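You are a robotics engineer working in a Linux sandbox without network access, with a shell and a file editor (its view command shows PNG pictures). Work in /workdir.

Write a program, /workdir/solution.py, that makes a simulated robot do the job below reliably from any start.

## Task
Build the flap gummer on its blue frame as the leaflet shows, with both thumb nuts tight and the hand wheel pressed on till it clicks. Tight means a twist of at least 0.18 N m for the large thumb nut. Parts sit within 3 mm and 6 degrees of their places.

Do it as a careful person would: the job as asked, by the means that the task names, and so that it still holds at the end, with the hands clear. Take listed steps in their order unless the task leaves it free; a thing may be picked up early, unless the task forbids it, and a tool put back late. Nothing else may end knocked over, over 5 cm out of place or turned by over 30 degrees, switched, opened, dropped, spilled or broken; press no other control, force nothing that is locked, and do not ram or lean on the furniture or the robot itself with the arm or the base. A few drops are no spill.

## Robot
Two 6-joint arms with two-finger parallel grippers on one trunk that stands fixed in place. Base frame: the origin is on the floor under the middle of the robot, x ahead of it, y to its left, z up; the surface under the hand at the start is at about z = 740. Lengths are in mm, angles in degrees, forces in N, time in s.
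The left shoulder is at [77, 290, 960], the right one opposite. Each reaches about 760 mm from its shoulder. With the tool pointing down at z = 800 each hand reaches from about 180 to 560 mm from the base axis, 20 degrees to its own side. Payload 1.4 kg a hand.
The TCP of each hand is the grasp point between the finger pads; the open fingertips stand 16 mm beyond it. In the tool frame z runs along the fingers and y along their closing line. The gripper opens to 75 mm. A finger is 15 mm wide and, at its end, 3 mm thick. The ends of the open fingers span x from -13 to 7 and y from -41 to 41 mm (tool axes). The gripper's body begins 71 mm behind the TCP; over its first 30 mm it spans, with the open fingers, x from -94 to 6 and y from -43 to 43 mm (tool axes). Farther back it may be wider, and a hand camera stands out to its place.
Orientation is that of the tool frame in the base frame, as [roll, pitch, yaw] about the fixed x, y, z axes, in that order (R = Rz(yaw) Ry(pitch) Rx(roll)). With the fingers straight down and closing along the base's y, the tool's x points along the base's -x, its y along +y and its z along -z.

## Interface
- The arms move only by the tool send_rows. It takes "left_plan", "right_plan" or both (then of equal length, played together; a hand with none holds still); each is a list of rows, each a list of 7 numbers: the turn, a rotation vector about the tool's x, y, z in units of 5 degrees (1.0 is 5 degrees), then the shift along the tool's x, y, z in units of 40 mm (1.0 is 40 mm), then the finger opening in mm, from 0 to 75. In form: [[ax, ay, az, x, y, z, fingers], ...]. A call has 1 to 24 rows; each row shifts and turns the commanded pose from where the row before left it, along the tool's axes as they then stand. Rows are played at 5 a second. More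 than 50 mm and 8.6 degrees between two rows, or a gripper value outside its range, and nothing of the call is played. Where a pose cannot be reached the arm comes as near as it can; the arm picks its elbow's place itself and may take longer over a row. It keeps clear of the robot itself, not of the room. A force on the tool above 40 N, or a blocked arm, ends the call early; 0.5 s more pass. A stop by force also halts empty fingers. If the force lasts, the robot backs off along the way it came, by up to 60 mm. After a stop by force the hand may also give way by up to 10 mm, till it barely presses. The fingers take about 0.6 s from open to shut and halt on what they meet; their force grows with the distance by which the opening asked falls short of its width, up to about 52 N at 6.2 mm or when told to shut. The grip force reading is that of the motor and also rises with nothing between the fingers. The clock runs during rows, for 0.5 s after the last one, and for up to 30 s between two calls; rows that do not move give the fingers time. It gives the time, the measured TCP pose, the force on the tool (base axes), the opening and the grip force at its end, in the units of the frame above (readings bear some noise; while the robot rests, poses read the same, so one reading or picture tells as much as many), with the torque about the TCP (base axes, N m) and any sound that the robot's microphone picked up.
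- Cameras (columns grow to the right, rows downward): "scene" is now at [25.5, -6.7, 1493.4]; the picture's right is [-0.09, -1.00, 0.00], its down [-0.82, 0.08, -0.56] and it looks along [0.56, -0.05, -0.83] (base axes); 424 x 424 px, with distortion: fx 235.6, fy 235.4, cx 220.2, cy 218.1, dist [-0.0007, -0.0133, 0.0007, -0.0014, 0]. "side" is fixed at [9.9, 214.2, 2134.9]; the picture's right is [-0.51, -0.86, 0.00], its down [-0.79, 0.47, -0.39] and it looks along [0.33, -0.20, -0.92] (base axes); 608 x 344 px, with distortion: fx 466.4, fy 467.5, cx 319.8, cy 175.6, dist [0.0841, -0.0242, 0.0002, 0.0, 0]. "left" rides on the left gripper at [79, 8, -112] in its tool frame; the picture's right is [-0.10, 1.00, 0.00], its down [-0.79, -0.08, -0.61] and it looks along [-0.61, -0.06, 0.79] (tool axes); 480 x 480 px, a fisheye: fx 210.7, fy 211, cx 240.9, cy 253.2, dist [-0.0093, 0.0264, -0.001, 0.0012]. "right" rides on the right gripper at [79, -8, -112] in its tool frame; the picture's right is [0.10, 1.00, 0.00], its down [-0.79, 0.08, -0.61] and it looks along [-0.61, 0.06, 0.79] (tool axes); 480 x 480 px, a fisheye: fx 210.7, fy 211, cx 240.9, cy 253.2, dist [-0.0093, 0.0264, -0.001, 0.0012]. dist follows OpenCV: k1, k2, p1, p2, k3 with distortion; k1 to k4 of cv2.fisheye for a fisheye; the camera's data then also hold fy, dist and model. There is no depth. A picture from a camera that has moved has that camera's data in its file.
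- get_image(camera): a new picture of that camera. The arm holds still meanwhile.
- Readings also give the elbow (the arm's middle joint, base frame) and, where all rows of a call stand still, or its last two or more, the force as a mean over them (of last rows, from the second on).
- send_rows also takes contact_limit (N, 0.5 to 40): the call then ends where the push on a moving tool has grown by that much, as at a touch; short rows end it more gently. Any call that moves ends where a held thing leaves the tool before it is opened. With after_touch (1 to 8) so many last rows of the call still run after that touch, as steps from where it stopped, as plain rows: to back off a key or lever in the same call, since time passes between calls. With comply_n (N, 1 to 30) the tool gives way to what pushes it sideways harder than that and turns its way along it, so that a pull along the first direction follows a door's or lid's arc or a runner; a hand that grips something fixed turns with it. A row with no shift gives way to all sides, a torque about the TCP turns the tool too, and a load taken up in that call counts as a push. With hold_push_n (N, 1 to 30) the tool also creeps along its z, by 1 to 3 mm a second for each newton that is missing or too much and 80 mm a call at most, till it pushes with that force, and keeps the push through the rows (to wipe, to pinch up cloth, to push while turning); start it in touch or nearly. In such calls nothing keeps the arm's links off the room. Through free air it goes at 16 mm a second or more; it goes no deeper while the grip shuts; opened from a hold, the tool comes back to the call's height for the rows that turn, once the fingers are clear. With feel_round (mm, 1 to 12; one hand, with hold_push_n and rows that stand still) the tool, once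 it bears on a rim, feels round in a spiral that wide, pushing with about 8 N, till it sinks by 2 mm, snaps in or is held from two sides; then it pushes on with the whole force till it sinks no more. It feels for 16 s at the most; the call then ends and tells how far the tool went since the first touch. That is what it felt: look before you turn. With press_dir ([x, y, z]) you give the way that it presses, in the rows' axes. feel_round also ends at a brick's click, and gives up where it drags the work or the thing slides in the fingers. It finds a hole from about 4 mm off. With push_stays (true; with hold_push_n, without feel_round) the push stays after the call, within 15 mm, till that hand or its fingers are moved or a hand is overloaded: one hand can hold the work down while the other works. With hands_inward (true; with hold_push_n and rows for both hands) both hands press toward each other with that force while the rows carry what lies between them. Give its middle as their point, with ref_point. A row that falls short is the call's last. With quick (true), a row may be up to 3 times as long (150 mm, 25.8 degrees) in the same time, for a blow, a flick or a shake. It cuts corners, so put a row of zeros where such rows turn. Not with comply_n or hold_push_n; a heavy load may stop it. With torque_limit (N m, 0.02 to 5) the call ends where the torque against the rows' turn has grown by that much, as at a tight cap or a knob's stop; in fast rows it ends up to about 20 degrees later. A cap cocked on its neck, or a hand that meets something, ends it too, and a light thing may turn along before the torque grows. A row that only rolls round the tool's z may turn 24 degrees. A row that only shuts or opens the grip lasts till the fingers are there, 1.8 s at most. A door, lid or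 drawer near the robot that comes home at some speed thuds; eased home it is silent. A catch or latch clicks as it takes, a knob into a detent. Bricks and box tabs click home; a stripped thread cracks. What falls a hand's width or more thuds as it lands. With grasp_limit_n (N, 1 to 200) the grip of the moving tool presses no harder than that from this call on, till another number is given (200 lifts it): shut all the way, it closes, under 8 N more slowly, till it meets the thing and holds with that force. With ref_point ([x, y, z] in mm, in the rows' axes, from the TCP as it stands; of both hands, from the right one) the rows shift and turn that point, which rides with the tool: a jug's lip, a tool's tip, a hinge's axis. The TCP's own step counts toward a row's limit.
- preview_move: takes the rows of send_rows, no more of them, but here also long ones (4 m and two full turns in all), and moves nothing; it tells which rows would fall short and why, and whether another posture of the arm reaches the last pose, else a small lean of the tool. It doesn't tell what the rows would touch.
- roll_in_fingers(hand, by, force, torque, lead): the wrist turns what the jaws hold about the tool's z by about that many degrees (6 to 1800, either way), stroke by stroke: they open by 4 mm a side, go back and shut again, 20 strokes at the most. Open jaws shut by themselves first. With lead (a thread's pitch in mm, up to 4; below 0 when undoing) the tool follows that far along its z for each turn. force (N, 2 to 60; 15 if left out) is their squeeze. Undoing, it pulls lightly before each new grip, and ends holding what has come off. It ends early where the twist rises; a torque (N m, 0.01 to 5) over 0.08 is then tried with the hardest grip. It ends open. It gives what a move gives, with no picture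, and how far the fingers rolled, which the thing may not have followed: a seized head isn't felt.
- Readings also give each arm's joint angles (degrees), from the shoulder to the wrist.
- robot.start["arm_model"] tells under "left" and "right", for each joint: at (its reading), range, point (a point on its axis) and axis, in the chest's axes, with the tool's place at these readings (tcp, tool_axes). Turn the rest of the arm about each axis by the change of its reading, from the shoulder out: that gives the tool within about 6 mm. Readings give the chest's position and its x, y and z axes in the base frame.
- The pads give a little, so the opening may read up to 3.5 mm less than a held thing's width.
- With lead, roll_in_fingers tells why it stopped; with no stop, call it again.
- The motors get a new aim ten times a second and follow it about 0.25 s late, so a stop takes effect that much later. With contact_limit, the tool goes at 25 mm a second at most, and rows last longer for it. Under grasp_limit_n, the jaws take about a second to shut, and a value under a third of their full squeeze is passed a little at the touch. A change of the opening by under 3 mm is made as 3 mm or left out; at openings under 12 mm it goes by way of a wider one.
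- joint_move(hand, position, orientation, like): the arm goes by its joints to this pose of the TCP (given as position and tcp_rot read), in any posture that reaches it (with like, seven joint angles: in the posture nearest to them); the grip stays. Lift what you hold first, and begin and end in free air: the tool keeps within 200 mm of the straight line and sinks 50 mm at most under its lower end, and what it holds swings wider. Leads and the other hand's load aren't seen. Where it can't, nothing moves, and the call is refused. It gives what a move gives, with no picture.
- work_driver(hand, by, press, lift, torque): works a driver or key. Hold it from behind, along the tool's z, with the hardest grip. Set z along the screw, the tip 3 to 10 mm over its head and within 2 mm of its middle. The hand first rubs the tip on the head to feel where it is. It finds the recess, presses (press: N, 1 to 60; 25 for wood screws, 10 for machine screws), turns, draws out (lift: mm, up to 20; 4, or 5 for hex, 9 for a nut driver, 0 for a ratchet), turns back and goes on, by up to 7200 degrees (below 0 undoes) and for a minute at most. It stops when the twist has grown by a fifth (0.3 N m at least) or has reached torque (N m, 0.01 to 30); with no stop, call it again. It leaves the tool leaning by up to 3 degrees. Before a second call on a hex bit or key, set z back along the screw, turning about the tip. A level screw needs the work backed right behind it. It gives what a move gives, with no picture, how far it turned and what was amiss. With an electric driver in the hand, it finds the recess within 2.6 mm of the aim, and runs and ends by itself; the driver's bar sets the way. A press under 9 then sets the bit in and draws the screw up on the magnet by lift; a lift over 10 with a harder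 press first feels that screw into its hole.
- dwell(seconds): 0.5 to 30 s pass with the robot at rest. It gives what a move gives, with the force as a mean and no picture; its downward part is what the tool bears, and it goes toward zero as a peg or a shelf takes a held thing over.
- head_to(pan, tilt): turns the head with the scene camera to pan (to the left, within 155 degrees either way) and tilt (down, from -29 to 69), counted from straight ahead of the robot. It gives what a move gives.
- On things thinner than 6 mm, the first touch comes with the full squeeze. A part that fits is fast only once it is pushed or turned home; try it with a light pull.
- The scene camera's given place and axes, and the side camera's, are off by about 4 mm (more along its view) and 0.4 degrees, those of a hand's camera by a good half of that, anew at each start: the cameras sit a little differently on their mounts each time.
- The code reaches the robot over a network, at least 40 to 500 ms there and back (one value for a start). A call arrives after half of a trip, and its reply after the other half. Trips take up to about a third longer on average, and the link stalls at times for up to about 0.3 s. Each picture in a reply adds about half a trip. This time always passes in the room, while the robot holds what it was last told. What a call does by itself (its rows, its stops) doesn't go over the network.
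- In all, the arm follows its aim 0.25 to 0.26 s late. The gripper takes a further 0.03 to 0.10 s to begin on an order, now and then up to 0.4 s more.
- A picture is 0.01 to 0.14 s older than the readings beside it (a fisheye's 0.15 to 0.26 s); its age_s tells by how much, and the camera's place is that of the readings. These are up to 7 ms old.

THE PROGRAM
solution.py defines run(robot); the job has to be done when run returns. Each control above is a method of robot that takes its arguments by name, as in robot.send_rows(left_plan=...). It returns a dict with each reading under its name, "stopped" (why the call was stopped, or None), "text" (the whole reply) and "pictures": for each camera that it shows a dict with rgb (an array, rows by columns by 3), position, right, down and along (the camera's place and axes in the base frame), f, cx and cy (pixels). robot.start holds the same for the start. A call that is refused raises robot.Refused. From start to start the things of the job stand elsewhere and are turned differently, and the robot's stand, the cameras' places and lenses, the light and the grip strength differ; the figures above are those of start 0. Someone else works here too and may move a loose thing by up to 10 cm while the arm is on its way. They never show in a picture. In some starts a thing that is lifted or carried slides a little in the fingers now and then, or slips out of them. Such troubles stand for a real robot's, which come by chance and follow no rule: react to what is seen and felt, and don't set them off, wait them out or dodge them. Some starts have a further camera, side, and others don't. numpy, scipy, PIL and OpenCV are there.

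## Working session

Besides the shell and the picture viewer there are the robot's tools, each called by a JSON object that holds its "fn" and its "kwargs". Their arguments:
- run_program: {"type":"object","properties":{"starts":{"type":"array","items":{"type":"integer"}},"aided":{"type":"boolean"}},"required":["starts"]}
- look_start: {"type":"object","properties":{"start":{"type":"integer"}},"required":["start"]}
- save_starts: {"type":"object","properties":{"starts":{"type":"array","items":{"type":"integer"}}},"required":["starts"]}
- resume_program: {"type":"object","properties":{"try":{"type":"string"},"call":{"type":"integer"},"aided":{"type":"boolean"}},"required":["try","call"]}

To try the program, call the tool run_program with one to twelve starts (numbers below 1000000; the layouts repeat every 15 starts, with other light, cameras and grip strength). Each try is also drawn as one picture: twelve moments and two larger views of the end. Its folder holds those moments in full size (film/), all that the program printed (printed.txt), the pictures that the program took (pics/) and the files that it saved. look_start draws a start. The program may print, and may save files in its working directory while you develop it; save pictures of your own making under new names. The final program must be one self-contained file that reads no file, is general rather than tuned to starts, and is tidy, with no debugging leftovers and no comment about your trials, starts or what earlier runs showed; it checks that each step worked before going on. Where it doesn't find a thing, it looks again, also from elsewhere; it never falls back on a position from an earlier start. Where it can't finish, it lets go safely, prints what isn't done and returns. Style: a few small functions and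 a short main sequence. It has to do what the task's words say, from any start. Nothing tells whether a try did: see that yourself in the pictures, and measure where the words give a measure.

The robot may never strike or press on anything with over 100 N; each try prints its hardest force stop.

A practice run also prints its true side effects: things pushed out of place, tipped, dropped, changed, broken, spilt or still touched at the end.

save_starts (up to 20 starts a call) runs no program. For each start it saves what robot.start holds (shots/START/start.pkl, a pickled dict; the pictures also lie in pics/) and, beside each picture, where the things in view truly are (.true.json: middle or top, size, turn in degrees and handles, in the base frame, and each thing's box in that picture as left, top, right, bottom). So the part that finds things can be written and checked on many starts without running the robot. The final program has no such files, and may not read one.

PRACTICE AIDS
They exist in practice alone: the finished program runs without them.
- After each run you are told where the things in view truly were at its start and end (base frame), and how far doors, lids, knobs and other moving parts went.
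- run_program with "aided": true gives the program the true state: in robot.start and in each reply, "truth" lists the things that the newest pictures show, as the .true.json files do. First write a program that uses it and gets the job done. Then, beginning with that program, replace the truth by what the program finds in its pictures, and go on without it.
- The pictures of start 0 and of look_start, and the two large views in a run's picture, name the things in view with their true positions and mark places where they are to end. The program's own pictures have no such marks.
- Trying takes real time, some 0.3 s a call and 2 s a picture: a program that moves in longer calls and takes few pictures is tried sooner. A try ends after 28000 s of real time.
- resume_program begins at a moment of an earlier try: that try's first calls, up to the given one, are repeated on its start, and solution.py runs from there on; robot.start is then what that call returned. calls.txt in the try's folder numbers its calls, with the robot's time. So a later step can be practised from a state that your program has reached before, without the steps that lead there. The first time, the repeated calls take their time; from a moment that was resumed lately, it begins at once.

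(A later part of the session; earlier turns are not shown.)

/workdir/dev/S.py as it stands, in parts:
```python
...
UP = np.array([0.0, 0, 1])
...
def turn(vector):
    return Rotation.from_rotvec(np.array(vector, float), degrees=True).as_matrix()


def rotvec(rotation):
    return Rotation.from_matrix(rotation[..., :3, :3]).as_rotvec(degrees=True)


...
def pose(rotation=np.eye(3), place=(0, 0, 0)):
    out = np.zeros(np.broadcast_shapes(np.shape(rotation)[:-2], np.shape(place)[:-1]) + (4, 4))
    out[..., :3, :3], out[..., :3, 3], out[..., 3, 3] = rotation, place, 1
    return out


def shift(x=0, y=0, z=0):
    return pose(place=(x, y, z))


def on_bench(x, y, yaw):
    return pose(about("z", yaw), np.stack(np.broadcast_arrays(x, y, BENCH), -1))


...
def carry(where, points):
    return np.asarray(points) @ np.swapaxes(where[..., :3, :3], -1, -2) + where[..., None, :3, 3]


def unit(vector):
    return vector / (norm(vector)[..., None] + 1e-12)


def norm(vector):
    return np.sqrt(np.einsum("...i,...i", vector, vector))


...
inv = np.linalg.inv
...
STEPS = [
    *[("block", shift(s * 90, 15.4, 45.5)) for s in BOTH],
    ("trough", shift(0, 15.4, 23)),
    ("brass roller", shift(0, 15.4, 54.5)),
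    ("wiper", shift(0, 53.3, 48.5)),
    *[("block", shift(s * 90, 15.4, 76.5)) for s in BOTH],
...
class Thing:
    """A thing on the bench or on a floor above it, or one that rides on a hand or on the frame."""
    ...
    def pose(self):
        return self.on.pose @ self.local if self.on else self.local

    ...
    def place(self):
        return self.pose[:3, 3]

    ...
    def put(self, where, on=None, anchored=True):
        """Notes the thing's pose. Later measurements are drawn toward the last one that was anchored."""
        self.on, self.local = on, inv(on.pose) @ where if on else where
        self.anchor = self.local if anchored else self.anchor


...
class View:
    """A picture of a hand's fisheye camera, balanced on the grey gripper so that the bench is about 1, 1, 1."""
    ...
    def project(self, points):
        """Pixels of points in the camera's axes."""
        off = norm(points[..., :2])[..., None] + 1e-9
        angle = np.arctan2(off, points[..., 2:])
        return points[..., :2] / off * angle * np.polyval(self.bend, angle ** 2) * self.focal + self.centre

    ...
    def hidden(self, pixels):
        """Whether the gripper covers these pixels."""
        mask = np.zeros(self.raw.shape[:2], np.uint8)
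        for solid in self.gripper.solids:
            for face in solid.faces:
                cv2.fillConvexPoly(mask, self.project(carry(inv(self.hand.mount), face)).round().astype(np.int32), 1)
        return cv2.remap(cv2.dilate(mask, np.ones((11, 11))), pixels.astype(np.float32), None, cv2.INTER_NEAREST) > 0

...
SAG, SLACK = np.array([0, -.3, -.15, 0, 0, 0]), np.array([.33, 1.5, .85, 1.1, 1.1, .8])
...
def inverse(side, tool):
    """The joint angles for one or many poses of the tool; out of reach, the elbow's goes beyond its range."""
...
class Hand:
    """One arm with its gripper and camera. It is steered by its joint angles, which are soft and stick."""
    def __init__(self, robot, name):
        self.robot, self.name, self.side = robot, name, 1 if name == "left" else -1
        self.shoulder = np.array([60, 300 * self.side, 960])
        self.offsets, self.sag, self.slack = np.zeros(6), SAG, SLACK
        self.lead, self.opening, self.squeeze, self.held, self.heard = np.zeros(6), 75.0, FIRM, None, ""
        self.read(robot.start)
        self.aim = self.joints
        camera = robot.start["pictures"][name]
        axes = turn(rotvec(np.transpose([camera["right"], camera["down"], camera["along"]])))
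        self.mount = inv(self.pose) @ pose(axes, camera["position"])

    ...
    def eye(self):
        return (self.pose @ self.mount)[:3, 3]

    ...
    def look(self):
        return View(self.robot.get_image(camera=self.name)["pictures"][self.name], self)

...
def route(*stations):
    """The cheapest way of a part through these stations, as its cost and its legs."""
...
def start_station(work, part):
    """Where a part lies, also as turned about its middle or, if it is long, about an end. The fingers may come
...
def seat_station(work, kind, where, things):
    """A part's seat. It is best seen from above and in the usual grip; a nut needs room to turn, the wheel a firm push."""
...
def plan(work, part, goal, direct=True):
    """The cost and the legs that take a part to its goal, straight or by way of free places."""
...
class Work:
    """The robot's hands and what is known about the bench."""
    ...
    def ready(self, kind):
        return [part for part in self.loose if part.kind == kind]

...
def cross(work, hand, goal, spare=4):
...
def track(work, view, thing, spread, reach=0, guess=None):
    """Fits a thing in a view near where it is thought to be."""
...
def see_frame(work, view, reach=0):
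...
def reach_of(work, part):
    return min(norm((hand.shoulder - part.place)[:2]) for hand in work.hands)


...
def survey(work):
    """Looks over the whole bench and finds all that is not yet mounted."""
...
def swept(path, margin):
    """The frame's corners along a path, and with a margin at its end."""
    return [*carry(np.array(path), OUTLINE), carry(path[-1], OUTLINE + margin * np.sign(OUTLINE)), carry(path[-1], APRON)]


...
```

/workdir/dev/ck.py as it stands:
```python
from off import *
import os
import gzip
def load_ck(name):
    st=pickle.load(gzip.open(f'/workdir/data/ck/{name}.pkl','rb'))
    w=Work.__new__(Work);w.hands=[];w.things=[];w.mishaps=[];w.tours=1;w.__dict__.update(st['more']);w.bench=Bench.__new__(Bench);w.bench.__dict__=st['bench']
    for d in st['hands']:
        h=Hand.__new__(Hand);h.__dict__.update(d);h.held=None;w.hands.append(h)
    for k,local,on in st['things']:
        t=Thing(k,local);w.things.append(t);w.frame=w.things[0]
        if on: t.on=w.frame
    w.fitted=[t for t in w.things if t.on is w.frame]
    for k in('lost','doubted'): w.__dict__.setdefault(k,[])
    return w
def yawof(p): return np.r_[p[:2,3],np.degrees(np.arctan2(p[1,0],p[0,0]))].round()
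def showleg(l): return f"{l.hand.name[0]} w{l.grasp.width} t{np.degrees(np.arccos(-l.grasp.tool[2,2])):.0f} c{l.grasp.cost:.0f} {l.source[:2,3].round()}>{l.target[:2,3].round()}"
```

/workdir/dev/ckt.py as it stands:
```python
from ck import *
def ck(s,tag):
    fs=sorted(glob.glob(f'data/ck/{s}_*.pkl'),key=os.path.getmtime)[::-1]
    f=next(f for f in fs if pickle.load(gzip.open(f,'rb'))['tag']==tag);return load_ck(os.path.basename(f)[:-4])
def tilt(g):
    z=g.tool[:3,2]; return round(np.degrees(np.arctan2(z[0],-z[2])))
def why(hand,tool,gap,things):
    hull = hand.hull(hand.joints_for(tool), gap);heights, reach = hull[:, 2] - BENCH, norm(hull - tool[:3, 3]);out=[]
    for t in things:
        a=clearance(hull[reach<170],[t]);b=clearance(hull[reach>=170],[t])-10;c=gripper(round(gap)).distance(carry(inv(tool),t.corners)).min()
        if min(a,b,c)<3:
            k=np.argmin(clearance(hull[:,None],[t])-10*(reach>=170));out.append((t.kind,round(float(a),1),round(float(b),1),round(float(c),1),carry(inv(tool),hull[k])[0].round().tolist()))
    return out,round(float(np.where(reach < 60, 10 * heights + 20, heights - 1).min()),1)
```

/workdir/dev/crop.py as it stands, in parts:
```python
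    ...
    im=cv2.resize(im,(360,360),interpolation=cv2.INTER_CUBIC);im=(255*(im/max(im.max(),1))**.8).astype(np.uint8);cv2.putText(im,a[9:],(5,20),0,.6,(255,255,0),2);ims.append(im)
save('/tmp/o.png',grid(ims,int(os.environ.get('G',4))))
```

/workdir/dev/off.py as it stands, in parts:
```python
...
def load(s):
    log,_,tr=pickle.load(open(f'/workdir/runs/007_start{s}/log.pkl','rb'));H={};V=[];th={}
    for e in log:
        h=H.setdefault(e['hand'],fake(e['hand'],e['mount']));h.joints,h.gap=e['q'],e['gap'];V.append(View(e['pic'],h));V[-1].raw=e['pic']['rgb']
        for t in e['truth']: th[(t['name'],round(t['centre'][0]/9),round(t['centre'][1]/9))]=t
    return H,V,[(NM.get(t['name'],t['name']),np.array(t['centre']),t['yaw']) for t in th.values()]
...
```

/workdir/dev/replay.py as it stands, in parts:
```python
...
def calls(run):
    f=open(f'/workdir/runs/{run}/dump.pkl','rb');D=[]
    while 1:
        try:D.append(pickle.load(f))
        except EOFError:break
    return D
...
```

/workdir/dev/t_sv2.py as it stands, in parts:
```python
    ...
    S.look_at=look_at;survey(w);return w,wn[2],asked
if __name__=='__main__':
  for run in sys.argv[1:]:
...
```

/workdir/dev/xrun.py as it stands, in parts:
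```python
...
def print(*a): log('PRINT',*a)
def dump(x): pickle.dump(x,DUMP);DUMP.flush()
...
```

```bash
cd /workdir; cat > /tmp/meas.py <<'EOF'
import glob,os,json,sys
from S import *
np.set_printoptions(precision=1,suppress=True,linewidth=200)
F={120:(449,173,-90),121:(450,2,95),122:(399,-154,106),123:(443,46,78),124:(409,-123,-84),125:(447,2,92),126:(418,-31,-94),127:(423,-17,109),128:(401,-8,-82),129:(358,434,-89)}
class H:
    def __init__(s,c,name):
        sg=1 if name=='left' else -1
        s.mount=pose(turn(rotvec(np.transpose([(-.1*sg,1,0),(-.79,-.08*sg,-.61),(-.61,-.06*sg,.79)]))),(79,8*sg,-112));s.joints=0;s.gap=45;s.held=None
        s.t=pose(turn(rotvec(np.transpose([c['right'],c['down'],c['along']]))),c['position'])@inv(s.mount)
    def tool_at(s,q): return s.t
class W:
    def besides(s,*t): return [x for x in s.things if x not in t]
def pics(s): return sorted(glob.glob(f'/workdir/runs/029_start{s}/pics/*.png'),key=lambda f:int(os.path.basename(f).split('_')[0]))
def view(f):
    c=json.load(open(f[:-4]+'.json'));c['rgb']=cv2.imread(f)[...,::-1];return View(c,H(c,f[:-4].split('_')[-1]))
def world(s,n):
    w=W();w.frame=Thing('frame',on_bench(*F[s]));w.fitted=[Thing(k,np.eye(4)) for k,_ in STEPS[:n]]
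    for t,(k,seat) in zip(w.fitted,STEPS): t.put(w.frame.pose@seat,w.frame)
    w.things=[w.frame,*w.fitted];return w
def meas(s,f,n,idx):
    v=view(f);w=world(s,n)
    try: see_frame(w,v,25)
    except Trouble: return None
    out={}
    for i in idx:
        p=w.fitted[i];seat=STEPS[i][1];fits=[]
        for h in (0,3,7):
            p.put(w.frame.pose@seat@shift(z=h),w.frame);fits.append(track(w,v,p,[.3,.3,2,.6,.6,3]))
        b=max(fits,key=lambda f:f.share);p.put(w.frame.pose@seat,w.frame);out[i]=(b.share,(inv(p.pose)@b.pose)[:3,3])
    return out
if __name__=='__main__':
  for s in map(int,sys.argv[1:]):
    R={12:[],13:[],14:[]}
    for f in pics(s)[-30:]:
        c=json.load(open(f[:-4]+'.json'))
        if norm(np.array(c['position'][:2])-F[s][:2])>260: continue
        o=meas(s,f,15,(12,13,14))
        for i,(sh,d) in (o or {}).items():
            if sh>(.4 if i<14 else .45): R[i].append(d[2])
    print(s,*[f'{STEPS[i][0]}{i}: n={len(r)} median {np.median(r):.1f}' if r else f'{i}: -' for i,r in R.items()],sep=' | ',flush=True)
EOF
cp /tmp/meas.py dev/meas.py; (./py dev/meas.py 120 121 122 123 124 & ./py dev/meas.py 125 126 127 128 129; wait) 2>&1 | sort
```

```text
120 | nut12: n=9 median 0.8 | nut13: n=5 median 0.7 | 14: -
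121 | nut12: n=10 median 1.2 | nut13: n=11 median 0.7 | wheel14: n=8 median 0.3
122 | nut12: n=6 median -0.6 | nut13: n=15 median 0.6 | wheel14: n=1 median -0.1
123 | nut12: n=15 median 0.3 | nut13: n=15 median 0.6 | wheel14: n=1 median -1.2
124 | nut12: n=3 median 0.2 | nut13: n=15 median 3.5 | 14: -
125 | nut12: n=8 median 0.7 | nut13: n=7 median 1.1 | wheel14: n=2 median 2.0
126 | nut12: n=12 median 0.7 | nut13: n=14 median 2.4 | wheel14: n=2 median -1.4
127 | nut12: n=5 median 0.7 | nut13: n=5 median 0.2 | 14: -
128 | nut12: n=12 median 0.6 | nut13: n=13 median 2.4 | wheel14: n=2 median -0.9
129 | nut12: n=1 median 0.4 | nut13: n=9 median -0.1 | wheel14: n=8 median -1.7
```

```bash
cd /workdir; cat > /tmp/side.py <<'EOF'
from meas import *
rows=[]
for s in map(int,sys.argv[1:]):
  row=[]
  for i in (12,13):
    w=world(s,14);nut=w.fitted[i].place;C=[]
    for f in pics(s)[-48:]:
        c=json.load(open(f[:-4]+'.json'));d=nut-c['position'];sl=np.degrees(np.arctan2(norm(d[:2]),-d[2]))
        if norm(d)<260 and unit(d)@c['along']>.55: C.append((sl-norm(d)/15,sl,f))
    k=0
    for _,sl,f in sorted(C)[::-1]:
        v=view(f);w=world(s,14)
        try: see_frame(w,v,25)
        except Trouble: continue
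        p=w.fitted[i];px=v.project(carry(inv(v.pose),p.place[None]))
        if v.hidden(px[None]).any(): continue
        o=meas(s,f,14,(i,))[i]
        # rectified close-up with z up
        e=v.pose[:3,3];z=unit(p.place-e);x=unit(np.cross(z,UP));y=np.cross(z,x);g=(np.mgrid[:300,:300]-150)/300*70
        P=p.place+g[1][...,None]*x+g[0][...,None]*y
        im=cv2.remap(v.raw[...,::-1].copy(),np.float32(v.project(carry(inv(v.pose),P.reshape(-1,3))).reshape(300,300,2)),None,cv2.INTER_CUBIC);im=(255*(im/255)**.6).astype(np.uint8)
        cv2.putText(im,f'{s} nut{i} #{os.path.basename(f).split("_")[0]} sl{sl:.0f} z{o[1][2]:.1f} ({o[0]:.2f})',(3,15),0,.5,(0,255,255),1);row.append(im);k+=1
        if k==3: break
    row+=[np.zeros((300,300,3),np.uint8)]*(3-k)
  rows.append(np.hstack(row))
cv2.imwrite(os.environ.get('O','/tmp/o.png'),np.vstack(rows))
EOF
./py /tmp/side.py 124 126 128 123
```

```text
(no output)
```

View /tmp/o.png

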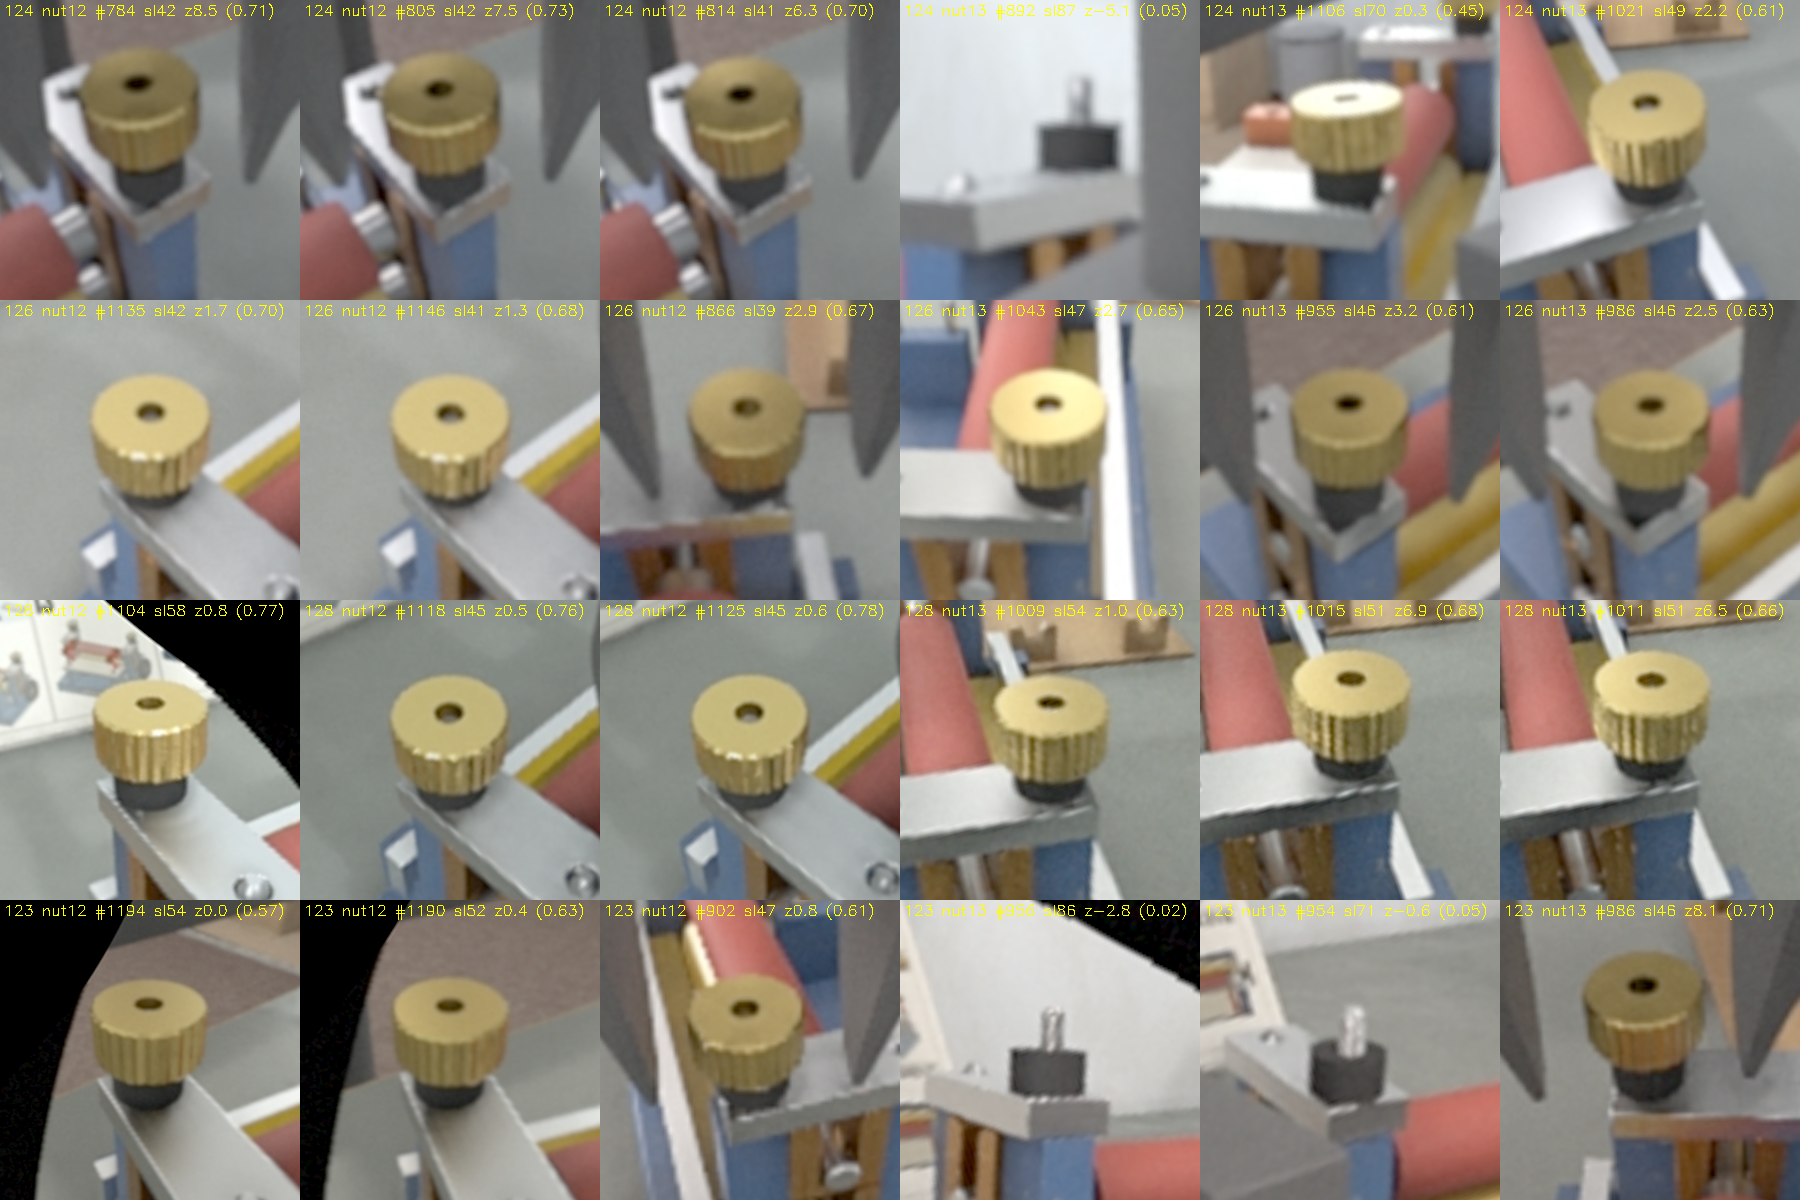

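```bash
cd /workdir; cat > /tmp/side2.py <<'EOF'
from meas import *
rows=[]
for s in map(int,sys.argv[1:]):
  row=[];txt=[]
  for i in (12,13):
    w=world(s,14);nut=w.fitted[i].place;C=[]
    for f in pics(s)[-19:]:
        c=json.load(open(f[:-4]+'.json'));d=nut-c['position'];sl=np.degrees(np.arctan2(norm(d[:2]),-d[2]))
        if norm(d)<260 and unit(d)@c['along']>.5: C.append((sl-norm(d)/15,sl,f))
    k=0;Z=[]
    for _,sl,f in sorted(C)[::-1]:
        v=view(f);w=world(s,14)
        try: see_frame(w,v,25)
        except Trouble: continue
        p=w.fitted[i];cap=w.fitted[i-4];px=v.project(carry(inv(v.pose),p.place[None]))
        if v.hidden(px[None]).any(): continue
        fc=track(w,v,cap,[.2,.2,.5,.1,.1,4],0)
        if fc.share<.3: continue
        w.frame.put(fc.pose@inv(cap.local))
        fits=[]
        for h in (0,3,7):
            p.put(w.frame.pose@STEPS[i][1]@shift(z=h),w.frame);fits.append(track(w,v,p,[.2,.2,2,.5,.5,4]))
        b=max(fits,key=lambda f:f.share);p.put(w.frame.pose@STEPS[i][1],w.frame);dz=(inv(p.pose)@b.pose)[2,3]
        if b.share<.35: continue
        Z.append(dz)
        if k<2:
            e=v.pose[:3,3];z=unit(p.place-e);x=unit(np.cross(z,UP));y=np.cross(z,x);g=(np.mgrid[:230,:230]-115)/230*60
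            P=p.place+g[1][...,None]*x+g[0][...,None]*y
            im=cv2.remap(v.raw[...,::-1].copy(),np.float32(v.project(carry(inv(v.pose),P.reshape(-1,3))).reshape(230,230,2)),None,cv2.INTER_CUBIC);im=(255*(im/255)**.6).astype(np.uint8)
            cv2.putText(im,f'{s} nut{i} sl{sl:.0f} z{dz:.1f}',(3,15),0,.55,(0,0,255),2);row.append(im);k+=1
    row+=[np.zeros((230,230,3),np.uint8)]*(2-k);txt.append(f'nut{i} n={len(Z)} median {np.median(Z) if Z else np.nan:.1f} {np.array(Z[:6])}')
  rows.append(np.hstack(row));print(s,*txt,sep=' | ')
cv2.imwrite(os.environ.get('O','/tmp/o.png'),np.vstack(rows))
EOF
(O=/tmp/a.png ./py /tmp/side2.py 120 121 122 123 124 & O=/tmp/b.png ./py /tmp/side2.py 125 126 127 128 129; wait) 2>&1 | sort; ./py -c "
import cv2,numpy as np
cv2.imwrite('/tmp/o.png',np.hstack([cv2.imread('/tmp/a.png'),cv2.imread('/tmp/b.png')]))"
```

```text
120 | nut12 n=6 median 0.2 [0.4 0.3 0.1 0.2 0.  2.8] | nut13 n=5 median 0.5 [0.5 0.3 0.4 1.6 1.4]
121 | nut12 n=5 median 0.9 [3.  0.6 0.9 0.7 1. ] | nut13 n=10 median 0.6 [0.6 0.8 0.4 0.6 0.7 0.6]
122 | nut12 n=6 median -0.5 [-0.6 -0.3 -0.1  0.1 -0.9 -0.6] | nut13 n=6 median 1.2 [-0.3  0.2  1.4  1.8  1.   1.6]
123 | nut12 n=8 median 0.4 [0.3 0.6 0.3 0.2 1.  0.8] | nut13 n=4 median 0.4 [ 1.2  0.4  0.4 -0.2]
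124 | nut12 n=0 median nan [] | nut13 n=8 median 2.7 [0.8 1.5 2.6 2.8 5.2 4.8]
125 | nut12 n=8 median 0.3 [ 0.8  0.3  0.6  0.5 -0.2 -0.3] | nut13 n=4 median 1.4 [0.8 1.6 1.2 2.7]
126 | nut12 n=3 median 0.8 [0.9 0.7 0.8] | nut13 n=6 median 1.4 [2.1 3.2 1.8 0.4 1.1 1. ]
127 | nut12 n=5 median 1.3 [0.5 1.3 1.3 1.  1.4] | nut13 n=4 median -1.1 [-2.2 -0.2 -1.1 -1.1]
128 | nut12 n=5 median 0.3 [0.8 0.5 0.3 0.3 0.2] | nut13 n=6 median 1.4 [1.4 1.4 1.4 2.5 3.3 1.4]
129 | nut12 n=0 median nan [] | nut13 n=7 median 1.6 [ 0.5 -0.2  1.6  2.1  2.7  0.6]
```

View /tmp/o.png

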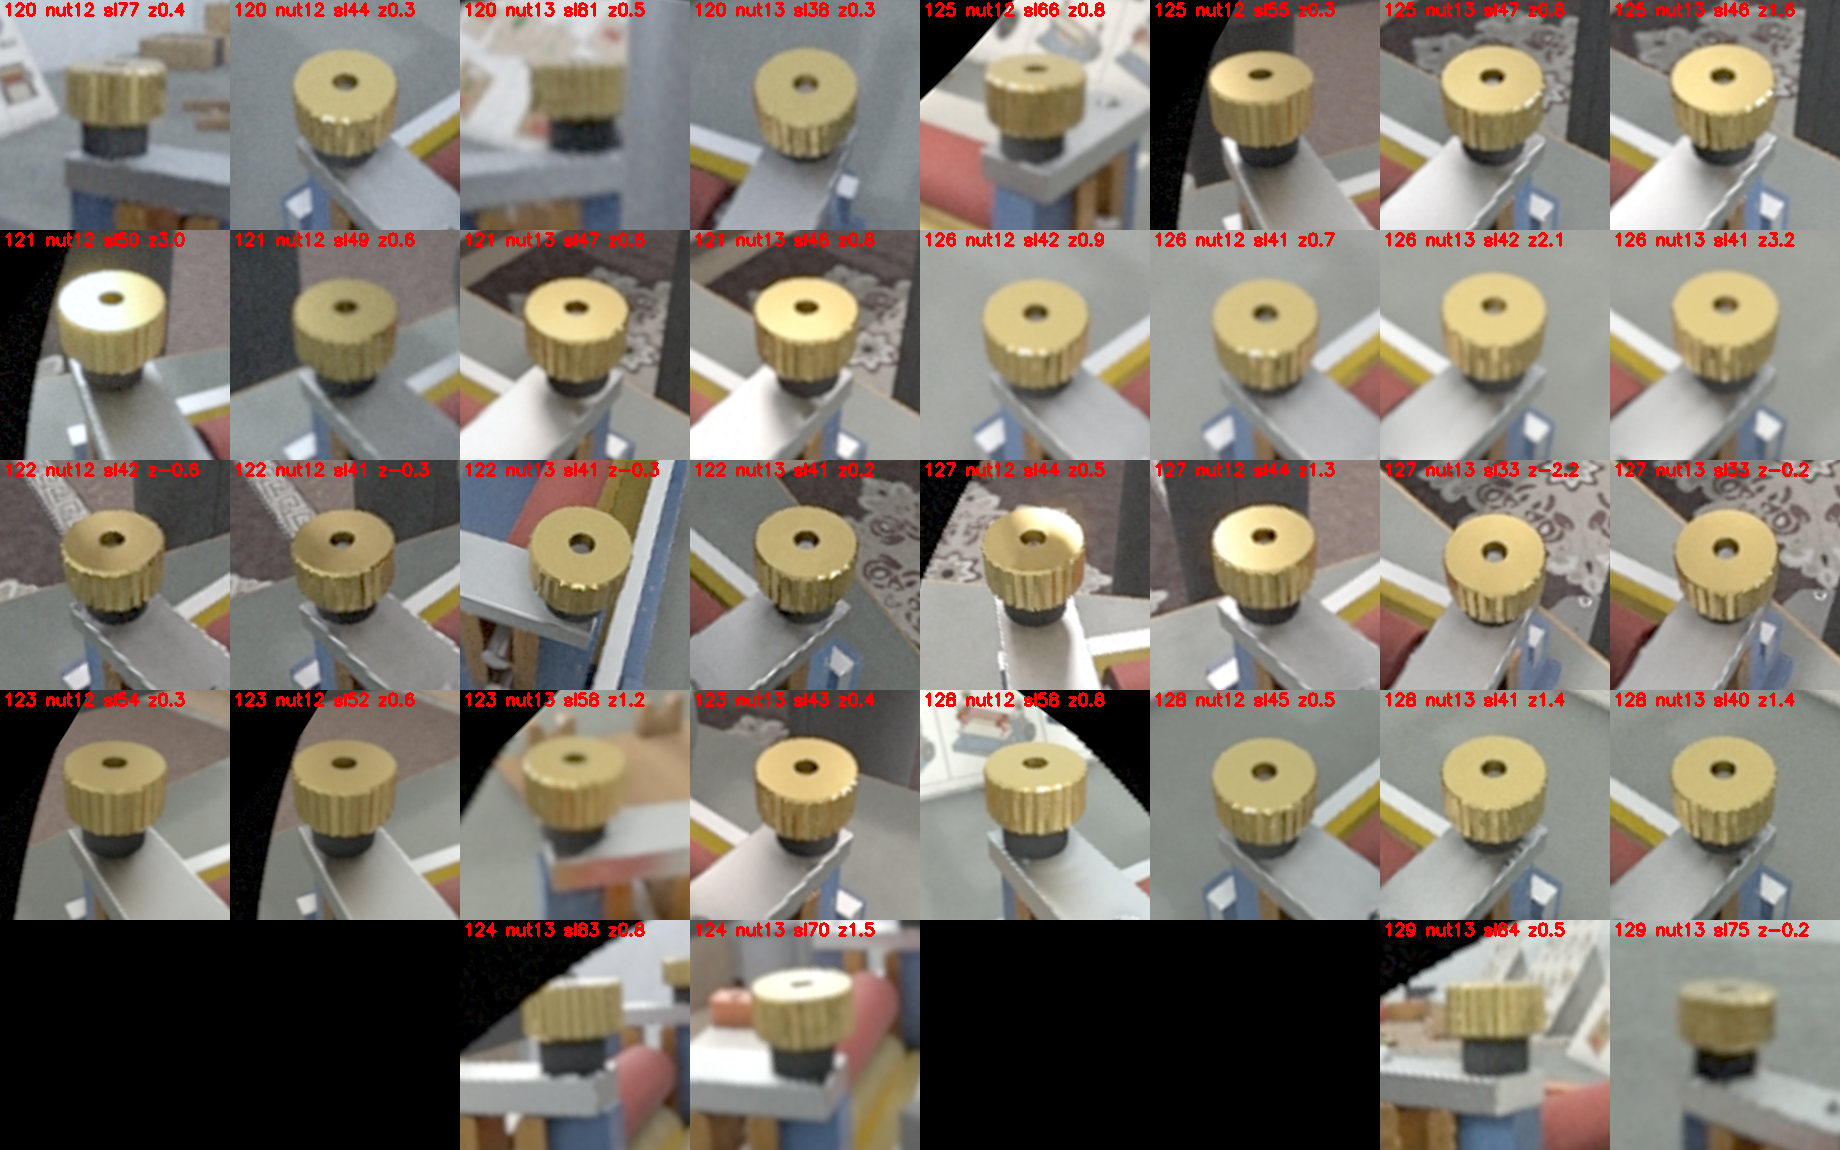

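```bash
cd /workdir; cat > /tmp/tl.py <<'EOF'
from meas import *
s=int(sys.argv[1]);T=[l.split() for l in open(f'runs/029_start{s}/calls.txt') if 'get_image' in l];P=pics(s)[4:]
last=None;n=0
for t,f in zip(T,P):
    c=json.load(open(f[:-4]+'.json'));v=H(c,f[:-4].split('_')[-1]).t[:3,3];l=(inv(on_bench(*F[s]))@np.r_[v,1])[:3]
    if last is None or norm((l-last)[:2])>40:
        print(f' x{n}' if n else '',end='; ');print(f"{os.path.basename(f)[:-4].replace('_left','L').replace('_right','R')} {float(t[1]):.0f}s ({l[0]:.0f},{l[1]:.0f})",end='');n=0;last=l
    n+=1
EOF
./py /tmp/tl.py 120 | cut -c700-; echo; echo; ./py /tmp/tl.py 121 | cut -c700-
```

```text
 (-199,-2) x1; 143R 251s (-126,-65) x2; 155R 272s (805,10) x1; 168L 299s (-97,36) x2; 178L 316s (-292,114) x1; 188L 337s (78,66) x2; 207L 369s (-4,-21) x3; 229L 412s (-75,-51) x1; 234L 425s (-205,-3) x2; 244L 443s (-87,14) x3; 259L 469s (292,23) x2; 268L 483s (92,7) x4; 284L 509s (-295,117) x2; 296L 530s (-7,15) x7; 328L 583s (-186,183) x2; 339L 601s (7,23) x4; 362R 644s (803,52) x2; 372R 662s (-6,51) x6; 401R 709s (336,92) x2; 412R 727s (324,-31) x3; 434L 771s (-86,16) x4; 457R 812s (171,246) x2; 468R 832s (80,3) x3; 484L 865s (-162,244) x2; 495L 884s (2,10) x3; 515R 922s (520,64) x2; 525R 940s (327,-32) x3; 548L 990s (-269,-31) x3; 568L 1025s (-92,25) x4; 591R 1067s (343,202) x2; 601R 1086s (251,62) x3; 625L 1135s (85,12) x5; 648L 1170s (374,5) x2; 661L 1196s (-311,-44) x3; 681L 1230s (-90,36) x3; 698R 1266s (596,240) x2; 708R 1285s (258,34) x3; 732L 1336s (89,31) x4; 763R 1390s (506,-59) x2; 775R 1412s (262,44) x3; 801L 1472s (-96,43) x14; 925R 1759s (424,77) x2; 937R 1782s (263,43) x3; 959L 1831s (99,29) x13; 1064R 2088s (656,-48) x2; 1073R 2106s (149,12) x7; 1220L 2407s (-434,-543) x1; 1223L 2412s (-429,-424) x1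; 1227L 2416s (-566,-325) x1; 1230L 2420s (-408,-206) x1; 1233L 2424s (-472,-67) x1; 1236L 2429s (-252,-79) x1; 1239L 2433s (-269,76) x1; 1242L 2437s (-111,-50) x1; 1245L 2443s (-17,81) x1; 1248L 2448s (-4,-7) x1; 1251L 2453s (165,-17) x1; 1254L 2458s (120,-167) x1; 1260R 2472s (773,-554) x1; 1263R 2477s (768,-433) x1; 1266R 2481s (905,-338) x1; 1269R 2485s (753,-218) x1; 1272R 2490s (823,-76) x1; 1275R 2494s (605,-86) x1; 1278R 2498s (622,68) x1; 1281R 2502s (464,-60) x1; 1284R 2508s (374,82) x1; 1287R 2512s (359,-5) x1; 1290R 2518s (191,-14) x1; 1293R 2523s (235,-162) x1; 1300L 2548s (-463,-457) x1; 1303L 2553s (-426,-341) x1; 1306L 2557s (-532,-213) x1; 1309L 2561s (-348,-137) x1; 1312L 2565s (-372,12) x1; 1315L 2570s (-163,-58) x1; 1318L 2574s (-138,95) x1; 1321L 2579s (-20,-73) x1; 1324L 2584s (104,34) x1; 1327L 2589s (94,-55) x1; 1330L 2594s (253,-110) x1; 1333L 2599s (169,-242) x1; 1339R 2614s (809,-466) x1; 1342R 2618s (777,-348) x1; 1345R 2622s (883,-220) x1; 1348R 2626s (699,-144) x1; 1351R 2631s (726,10) x1; 1354R 2635s (518,-58) x1; 1357R 2640s (494,93) x1; 1360R 2644s (374,-71) x1; 1363R 2649s (250,40) x1; 1366R 2654s (254,-46) x1; 1369R 2659s (97,-102) x1; 1372R 2664s (178,-232) x1; 1379L 2692s (-454,-500) x1; 1382L 2697s (-432,-384) x1; 1385L 2701s (-556,-268) x1; 1388L 2705s (-383,-168) x1; 1391L 2710s (-427,-23) x1; 1394L 2714s (-207,-67) x1; 1397L 2718s (-206,90) x1; 1400L 2722s (-66,-60) x1; 1403L 2728s (44,62) x1; 1406L 2732s (47,-26) x1; 1409L 2738s (215,-58) x1; 1412L 2743s (150,-200) x1; 1418R 2757s (792,-513) x1; 1421R 2761s (775,-394) x1; 1424R 2765s (900,-278) x1; 1427R 2769s (731,-178) x1; 1430R 2774s (780,-30) x1; 1433R 2778s (563,-68) x1; 1436R 2782s (560,87) x1; 1439R 2787s (420,-61) x1; 1442R 2792s (312,65) x1; 1445R 2797s (307,-21) x1; 1448R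 2802s (141,-53) x1; 1451R 2807s (200,-192) x1; 1458L 2835s (-431,-544) x1; 1461L 2839s (-429,-426) x1; 1464L 2843s (-566,-327) x1; 1467L 2848s (-409,-207) x1; 1470L 2852s (-472,-69) x1; 1473L 2856s (-253,-82) x1; 1476L 2861s (-269,73) x1; 1479L 2865s (-112,-56) x1; 1482L 2871s (-20,80) x1; 1485L 2876s (-6,-6) x1; 1488L 2881s (164,-15) x1; 1491L 2886s (117,-167) x1; 1497R 2900s (772,-552) x1; 1500R 2904s (769,-435) x1; 1503R 2908s (909,-338) x1; 1506R 2912s (754,-218) x1; 1509R 2917s (825,-75) x1; 1512R 2921s (606,-84) x1; 1515R 2926s (622,68) x1; 1518R 2930s (464,-59) x1; 1521R 2935s (375,83) x1; 1524R 2940s (359,-5) x1; 1527R 2945s (192,-13) x1; 1530R 2950s (231,-159) x1; 1537L 2978s (-463,-455) x1; 1540L 2982s (-425,-341) x1; 1543L 2986s (-532,-211) x1; 1546L 2990s (-347,-136) x1; 1549L 2995s (-373,14) x1; 1552L 2999s (-164,-58) x1; 1555L 3004s (-137,95) x1; 1558L 3008s (-19,-73) x1; 1561L 3013s (104,34) x1; 1564L 3018s (95,-54) x1; 1567L 3023s (254,-109) x1; 1570L 3028s (170,-242) x1; 1576R 3043s (808,-468) x1; 1579R 3047s (774,-351) x1; 1582R 3051s (883,-221) x1; 1585R 3055s (699,-145) x1; 1588R 3060s (729,7) x1; 1591R 3064s (519,-58) x1; 1594R 3069s (495,93) x1; 1597R 3073s (377,-71) x1; 1600R 3078s (250,41) x1; 1603R 3083s (256,-47) x1; 1606R 3088s (98,-101) x1; 1609R 3093s (178,-231) x1; 1615L 3123s (-453,-499) x1; 1618L 3127s (-434,-383) x1; 1621L 3131s (-555,-266) x1; 1625L 3135s (-382,-167) x1; 1628L 3140s (-427,-22) x1; 1631L 3144s (-209,-64) x1; 1634L 3148s (-205,92) x1; 1637L 3153s (-64,-57) x1; 1640L 3158s (44,64) x1; 1643L 3163s (49,-24) x1; 1646L 3168s (215,-58) x1; 1649L 3173s (150,-201) x1; 1655R 3187s (792,-513) x1; 1658R 3191s (775,-395) x1; 1661R 3196s (901,-280) x1; 1664R 3200s (731,-180) x1; 1667R 3204s (782,-32) x1; 1670R 3208s (565,-71) x1; 1673R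 3213s (561,85) x1; 1676R 3217s (421,-61) x1; 1679R 3222s (314,66) x1; 1682R 3227s (309,-23) x1; 1685R 3232s (144,-51) x1; 1688R 3237s (203,-192) x1; 1694L 3265s (-431,-545) x1; 1697L 3270s (-429,-426) x1; 1700L 3274s (-566,-328) x1; 1703L 3278s (-408,-207) x1; 1706L 3282s (-472,-68) x1; 1709L 3287s (-253,-79) x1; 1712L 3291s (-272,75) x1; 1715L 3295s (-111,-54) x1; 1719L 3301s (-22,81) x1; 1722L 3306s (-5,-6) x1; 1725L 3311s (162,-14) x1; 1728L 3316s (119,-167) x1; 1734R 3330s (773,-552) x1; 1737R 3334s (771,-435) x1; 1740R 3338s (911,-337) x1; 1743R 3342s (754,-216) x1; 1746R 3347s (825,-75) x1; 1749R 3351s (606,-84) x1; 1752R 3356s (622,68) x1; 1755R 3360s (465,-58) x1; 1758R 3365s (374,85) x1; 1761R 3370s (358,-3) x1; 1764R 3375s (190,-12) x1; 1767R 3380s (233,-160) x1; 1773L 3405s (-463,-456) x1; 1776L 3410s (-426,-342) x1; 1779L 3414s (-531,-210) x1; 1782L 3418s (-346,-138) x1; 1785L 3422s (-371,13) x1; 1788L 3426s (-163,-57) x1; 1791L 3431s (-138,96) x1; 1794L 3435s (-19,-73) x1; 1797L 3441s (104,34) x1; 1800L 3445s (94,-55) x1; 1803L 3450s (253,-110) x1; 1806L 3456s (169,-243) x1; 1812R 3470s (807,-467) x1; 1816R 3475s (774,-349) x1; 1819R 3479s (884,-220) x1; 1822R 3483s (700,-144) x1; 1825R 3488s (726,7) x1; 1828R 3492s (519,-59) x1; 1831R 3496s (494,92) x1; 1834R 3500s (375,-71) x1; 1837R 3506s (251,40) x1; 1840R 3511s (256,-46) x1; 1843R 3516s (98,-103) x1; 1846R 3521s (178,-232) x1; 1852L 3548s (-453,-503) x1; 1855L 3552s (-433,-384) x1; 1858L 3556s (-556,-266) x1; 1861L 3560s (-381,-168) x1; 1864L 3565s (-427,-21) x1; 1867L 3569s (-209,-64) x1; 1870L 3574s (-205,91) x1; 1873L 3578s (-64,-55) x1; 1876L 3583s (45,64) x1; 1879L 3588s (48,-27) x1; 1882L 3593s (212,-59) x1; 1885L 3598s (150,-201) x1; 1891R 3613s (789,-511) x1; 1894R 3617s (775,-395) x1; 1897R 3621s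 (900,-278) x1; 1900R 3625s (730,-180) x1; 1903R 3630s (780,-31) x1; 1906R 3634s (563,-69) x1; 1909R 3638s (561,84) x1; 1912R 3643s (420,-62) x1; 1915R 3648s (314,66) x1; 1918R 3653s (307,-22) x1; 1922R 3658s (142,-52) x1; 1925R 3663s (205,-194) x1; 1931L 3691s (-431,-544) x1; 1934L 3695s (-428,-425) x1; 1937L 3699s (-564,-327) x1; 1940L 3703s (-408,-207) x1; 1943L 3708s (-472,-67) x1; 1946L 3712s (-252,-80) x1; 1949L 3717s (-271,76) x1; 1952L 3721s (-112,-55) x1; 1955L 3727s (-19,79) x1; 1958L 3731s (-5,-7) x1; 1961L 3736s (163,-17) x1; 1964L 3742s (119,-165) x1; 1970R 3756s (772,-552) x1; 1973R 3760s (774,-435) x1; 1976R 3764s (911,-336) x1; 1979R 3768s (755,-215) x1; 1982R 3773s (823,-75) x1; 1985R 3777s (606,-83) x1; 1988R 3781s (621,71) x1; 1991R 3786s (463,-59) x1; 1994R 3791s (374,82) x1; 1997R 3796s (357,-2) x1; 2000R 3801s (188,-13) x1; 2003R 3806s (232,-160) x1; 2009L 3831s (-464,-455) x1; 2012L 3836s (-427,-341) x1; 2015L 3839s (-532,-210) x1; 2018L 3843s (-346,-137) x1; 2021L 3848s (-372,13) x1; 2025L 3852s (-162,-59) x1; 2028L 3857s (-137,94) x1; 2031L 3861s (-18,-72) x1; 2034L 3866s (104,32) x1; 2037L 3871s (95,-55) x1; 2040L 3876s (253,-111) x1; 2043L 3881s (170,-243) x1; 2049R 3896s (806,-466) x1; 2052R 3900s (774,-350) x1; 2055R 3904s (878,-222) x1; 2058R 3908s (697,-147) x1; 2061R 3913s (728,9) x1; 2064R 3917s (519,-60) x1; 2067R 3922s (494,91) x1; 2070R 3926s (375,-72) x1; 2073R 3932s (251,40) x1; 2076R 3936s (257,-49) x1; 2079R 3941s (99,-101) x1; 2082R 3947s (179,-232) x1; 2086R 3968s (474,215) x2; 2097R 3987s (288,89) x3; 2121L 4040s (-229,54) x3; 2140L 4075s (-3,-59) x4; 2155L 4102s (270,-48) x2; 2168L 4128s (-213,-6) x3; 2187L 4167s (-69,-39) x4; 2206R 4204s (616,115) x2; 2216R 4224s (253,-14) x3; 2239L 4271s (65,-35)


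s (-223,-72) x1; 129L 228s (-46,102) x2; 140L 249s (333,-27) x1; 154R 279s (172,88) x2; 167R 304s (-611,84) x1; 177R 328s (171,32) x2; 190R 354s (-510,-58) x1; 204L 384s (-99,11) x2; 216L 406s (245,-24) x1; 226L 428s (55,-26) x2; 240L 454s (403,17) x1; 249L 474s (35,-110) x2; 269L 508s (62,-37) x1; 274L 531s (-162,80) x2; 283L 550s (188,-5) x1; 292L 569s (52,-32) x2; 308L 598s (82,42) x1; 312L 618s (180,-10) x2; 322L 637s (293,49) x1; 335R 666s (-40,-94) x5; 374R 744s (-86,39) x1; 377R 752s (-408,-12) x2; 387R 770s (-89,15) x3; 411L 817s (249,-24) x2; 419L 833s (81,17) x3; 440R 875s (-518,-66) x2; 450R 896s (0,18) x7; 488L 968s (255,-128) x2; 498L 991s (-4,14) x6; 530R 1052s (-621,89) x2; 541R 1073s (4,51) x6; 571R 1127s (-227,-37) x2; 580R 1144s (-90,18) x3; 594R 1168s (-219,-134) x2; 604R 1188s (90,20) x4; 623L 1228s (257,-200) x2; 634L 1252s (-5,18) x4; 661R 1304s (-268,33) x2; 671R 1324s (-86,12) x5; 701R 1378s (-322,-80) x1; 704R 1383s (-236,-80) x1; 710R 1398s (-311,-72) x1; 713R 1402s (-222,-70) x1; 716R 1410s (-269,-97) x3; 726R 1426s (-315,-57) x1; 729R 1431s (-228,-59) x1; 733R 1440s (-275,-106) x2; 749R 1475s (79,15) x1; 753R 1484s (-278,-106) x4; 777R 1531s (87,12) x1; 781R 1540s (-269,-110) x3; 806R 1591s (-211,-17) x2; 829R 1648s (-254,14) x1; 832R 1653s (-171,26) x1; 838L 1675s (-221,162) x2; 850L 1698s (241,-26) x3; 869L 1739s (88,14) x4; 892R 1785s (-323,146) x2; 906R 1815s (-85,40) x4; 926L 1858s (402,14) x2; 938L 1881s (79,32) x4; 959R 1926s (-278,-176) x2; 969R 1948s (-309,32) x3; 989R 1990s (-88,33) x12; 1099R 2272s (-442,-245) x1; 1112R 2301s (-408,-190) x3; 1126R 2332s (215,37) x3; 1148L 2384s (81,35) x13; 1259L 2667s (285,50) x2; 1267L 2684s (156,16) x3; 1300R 2752s (-338,-99) x1; 1306R 2764s (-379,-52) x1; 1309R 2769s (-293,-61) x1; 1312R 2780s (-283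,13) x2; 1326R 2809s (-3,-51) x6; 1366R 2881s (-491,114) x2; 1377R 2904s (-64,-39) x4; 1401L 2951s (328,-26) x2; 1412L 2974s (58,-38)
```

```bash
cd /workdir; cp solution.py dev/solution_029.py; cat > dev/rep.py <<'EOF'
# replays of final-file runs from their pictures
from meas import *
import S,pickle,time
from ckt import why,tilt,showleg
def mkhand(name,c):
    h=Hand.__new__(Hand);h.name=name;h.side=1 if name=='left' else -1;h.shoulder=np.array([60,300*h.side,960]);h.offsets=np.zeros(6);h.mount=H(c,name).mount;h.held=None;h.gap=h.opening=75;h.lead=np.zeros(6);h.sag,h.slack=SAG,SLACK
    h.joints=inverse(h.side,H(c,name).t);return h
def load(f):
    c=json.load(open(f[:-4]+'.json'));c['rgb']=cv2.imread(f)[...,::-1];return c
def num(f): return int(os.path.basename(f).split('_')[0])
def hview(w,f,gap=75):
    name=f[:-4].split('_')[-1];h=w.hands[name=='right'];c=load(f);h.joints=inverse(h.side,H(c,name).t);h.gap=gap;return View(c,h)
def resurvey(s,first,n,frame=None):
    P=[f for f in pics(s) if num(f)>=first][:24];w=Work.__new__(Work);c=load(P[0])
    w.hands=[mkhand('left',c),mkhand('right',c)];w.frame=Thing('frame',on_bench(*(frame or F[s])));w.bench=None;w.tours=0;w.reserved,w.mishaps,w.lost,w.doubted=[],[],[],[]
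    w.fitted=[Thing(k,np.eye(4)) for k,_ in STEPS[:n]]
    for t,(k,seat) in zip(w.fitted,STEPS): t.put(w.frame.pose@seat,w.frame)
    w.things=[w.frame,*w.fitted];S.glance=lambda *a:hview(w,P.pop(0));S.look_at=lambda *a:[]
    survey(w);w.reserved=swept([w.frame.pose],25);return w
EOF
cat > /tmp/t18.py <<'EOF'
from rep import *
w=resurvey(120,1220,15);pickle.dump(w,open('/tmp/w120.pkl','wb'))
print([h.offsets for h in w.hands],[(t.kind,t.place) for t in w.things if not t.on])
p=w.ready('table')[0];goal=seat_station(w,'table',w.frame.pose@STEPS[15][1],w.besides(p));st=start_station(w,p)
print('reach',reach_of(w,p),'self',route(st,st),'goal',route(goal,goal)[0])
t=time.time();c,legs=plan(w,p,goal);print(c,[showleg(l) for l in legs],time.time()-t)
EOF
./py /tmp/t18.py | cut -c1-600
```

```text
[array([ 0.51,  0.18, -0.57,  1.28,  0.03, -2.66]), array([-0.45, -0.12, -0.06,  0.42,  1.64, -1.98])] [('frame', array([446.58, 177.53, 740.  ])), ('fence', array([398.75, -89.33, 740.  ])), ('table', array([ 665.05, -308.18,  754.  ])), ('fence', array([ 562.9 , -438.43,  740.  ])), ('rest', array([ 665.67, -311.34,  740.  ]))]
reach 605.104687185647 self (np.float64(14.92756976199479), [Leg(hand=<S.Hand object at 0x7f48fd6687d0>, grasp=Grasp(tool=array([[-0.6 ,  0.  ,  0.8 , -8.39],
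       [ 0.  ,  1.  ,  0.  ,  0.  ],
       [-0.8 ,  0.  , -0.6 , 13.02],
       [ 0.  ,  0.  ,  0.  ,  1.  ]]), width=56, length=np.float64(7.395893639787195), cost=0.0), opening=np.float64(72.00000022041505), source=array([[   0.53,    0.85,    0.  ,  665.05],
       [  -0.85,    0.53,    0.  , -308.18],
       [   0.  ,    0.  ,    1.  ,  754.  ],
       [   0.  ,    0.  ,    0.  ,    1.  ]]), target=array([[   0.53,    0.85,    0.  ,  665.05],
       [  -0.85,    0.53,    0.  , -308.18],
       [   0.  ,    0.  ,    1.  ,  754.  ],
       [   0.  ,    0.  ,    0.  ,    1.  ]]))]) goal 22.258607912843623
inf [] 0.2942938804626465
```

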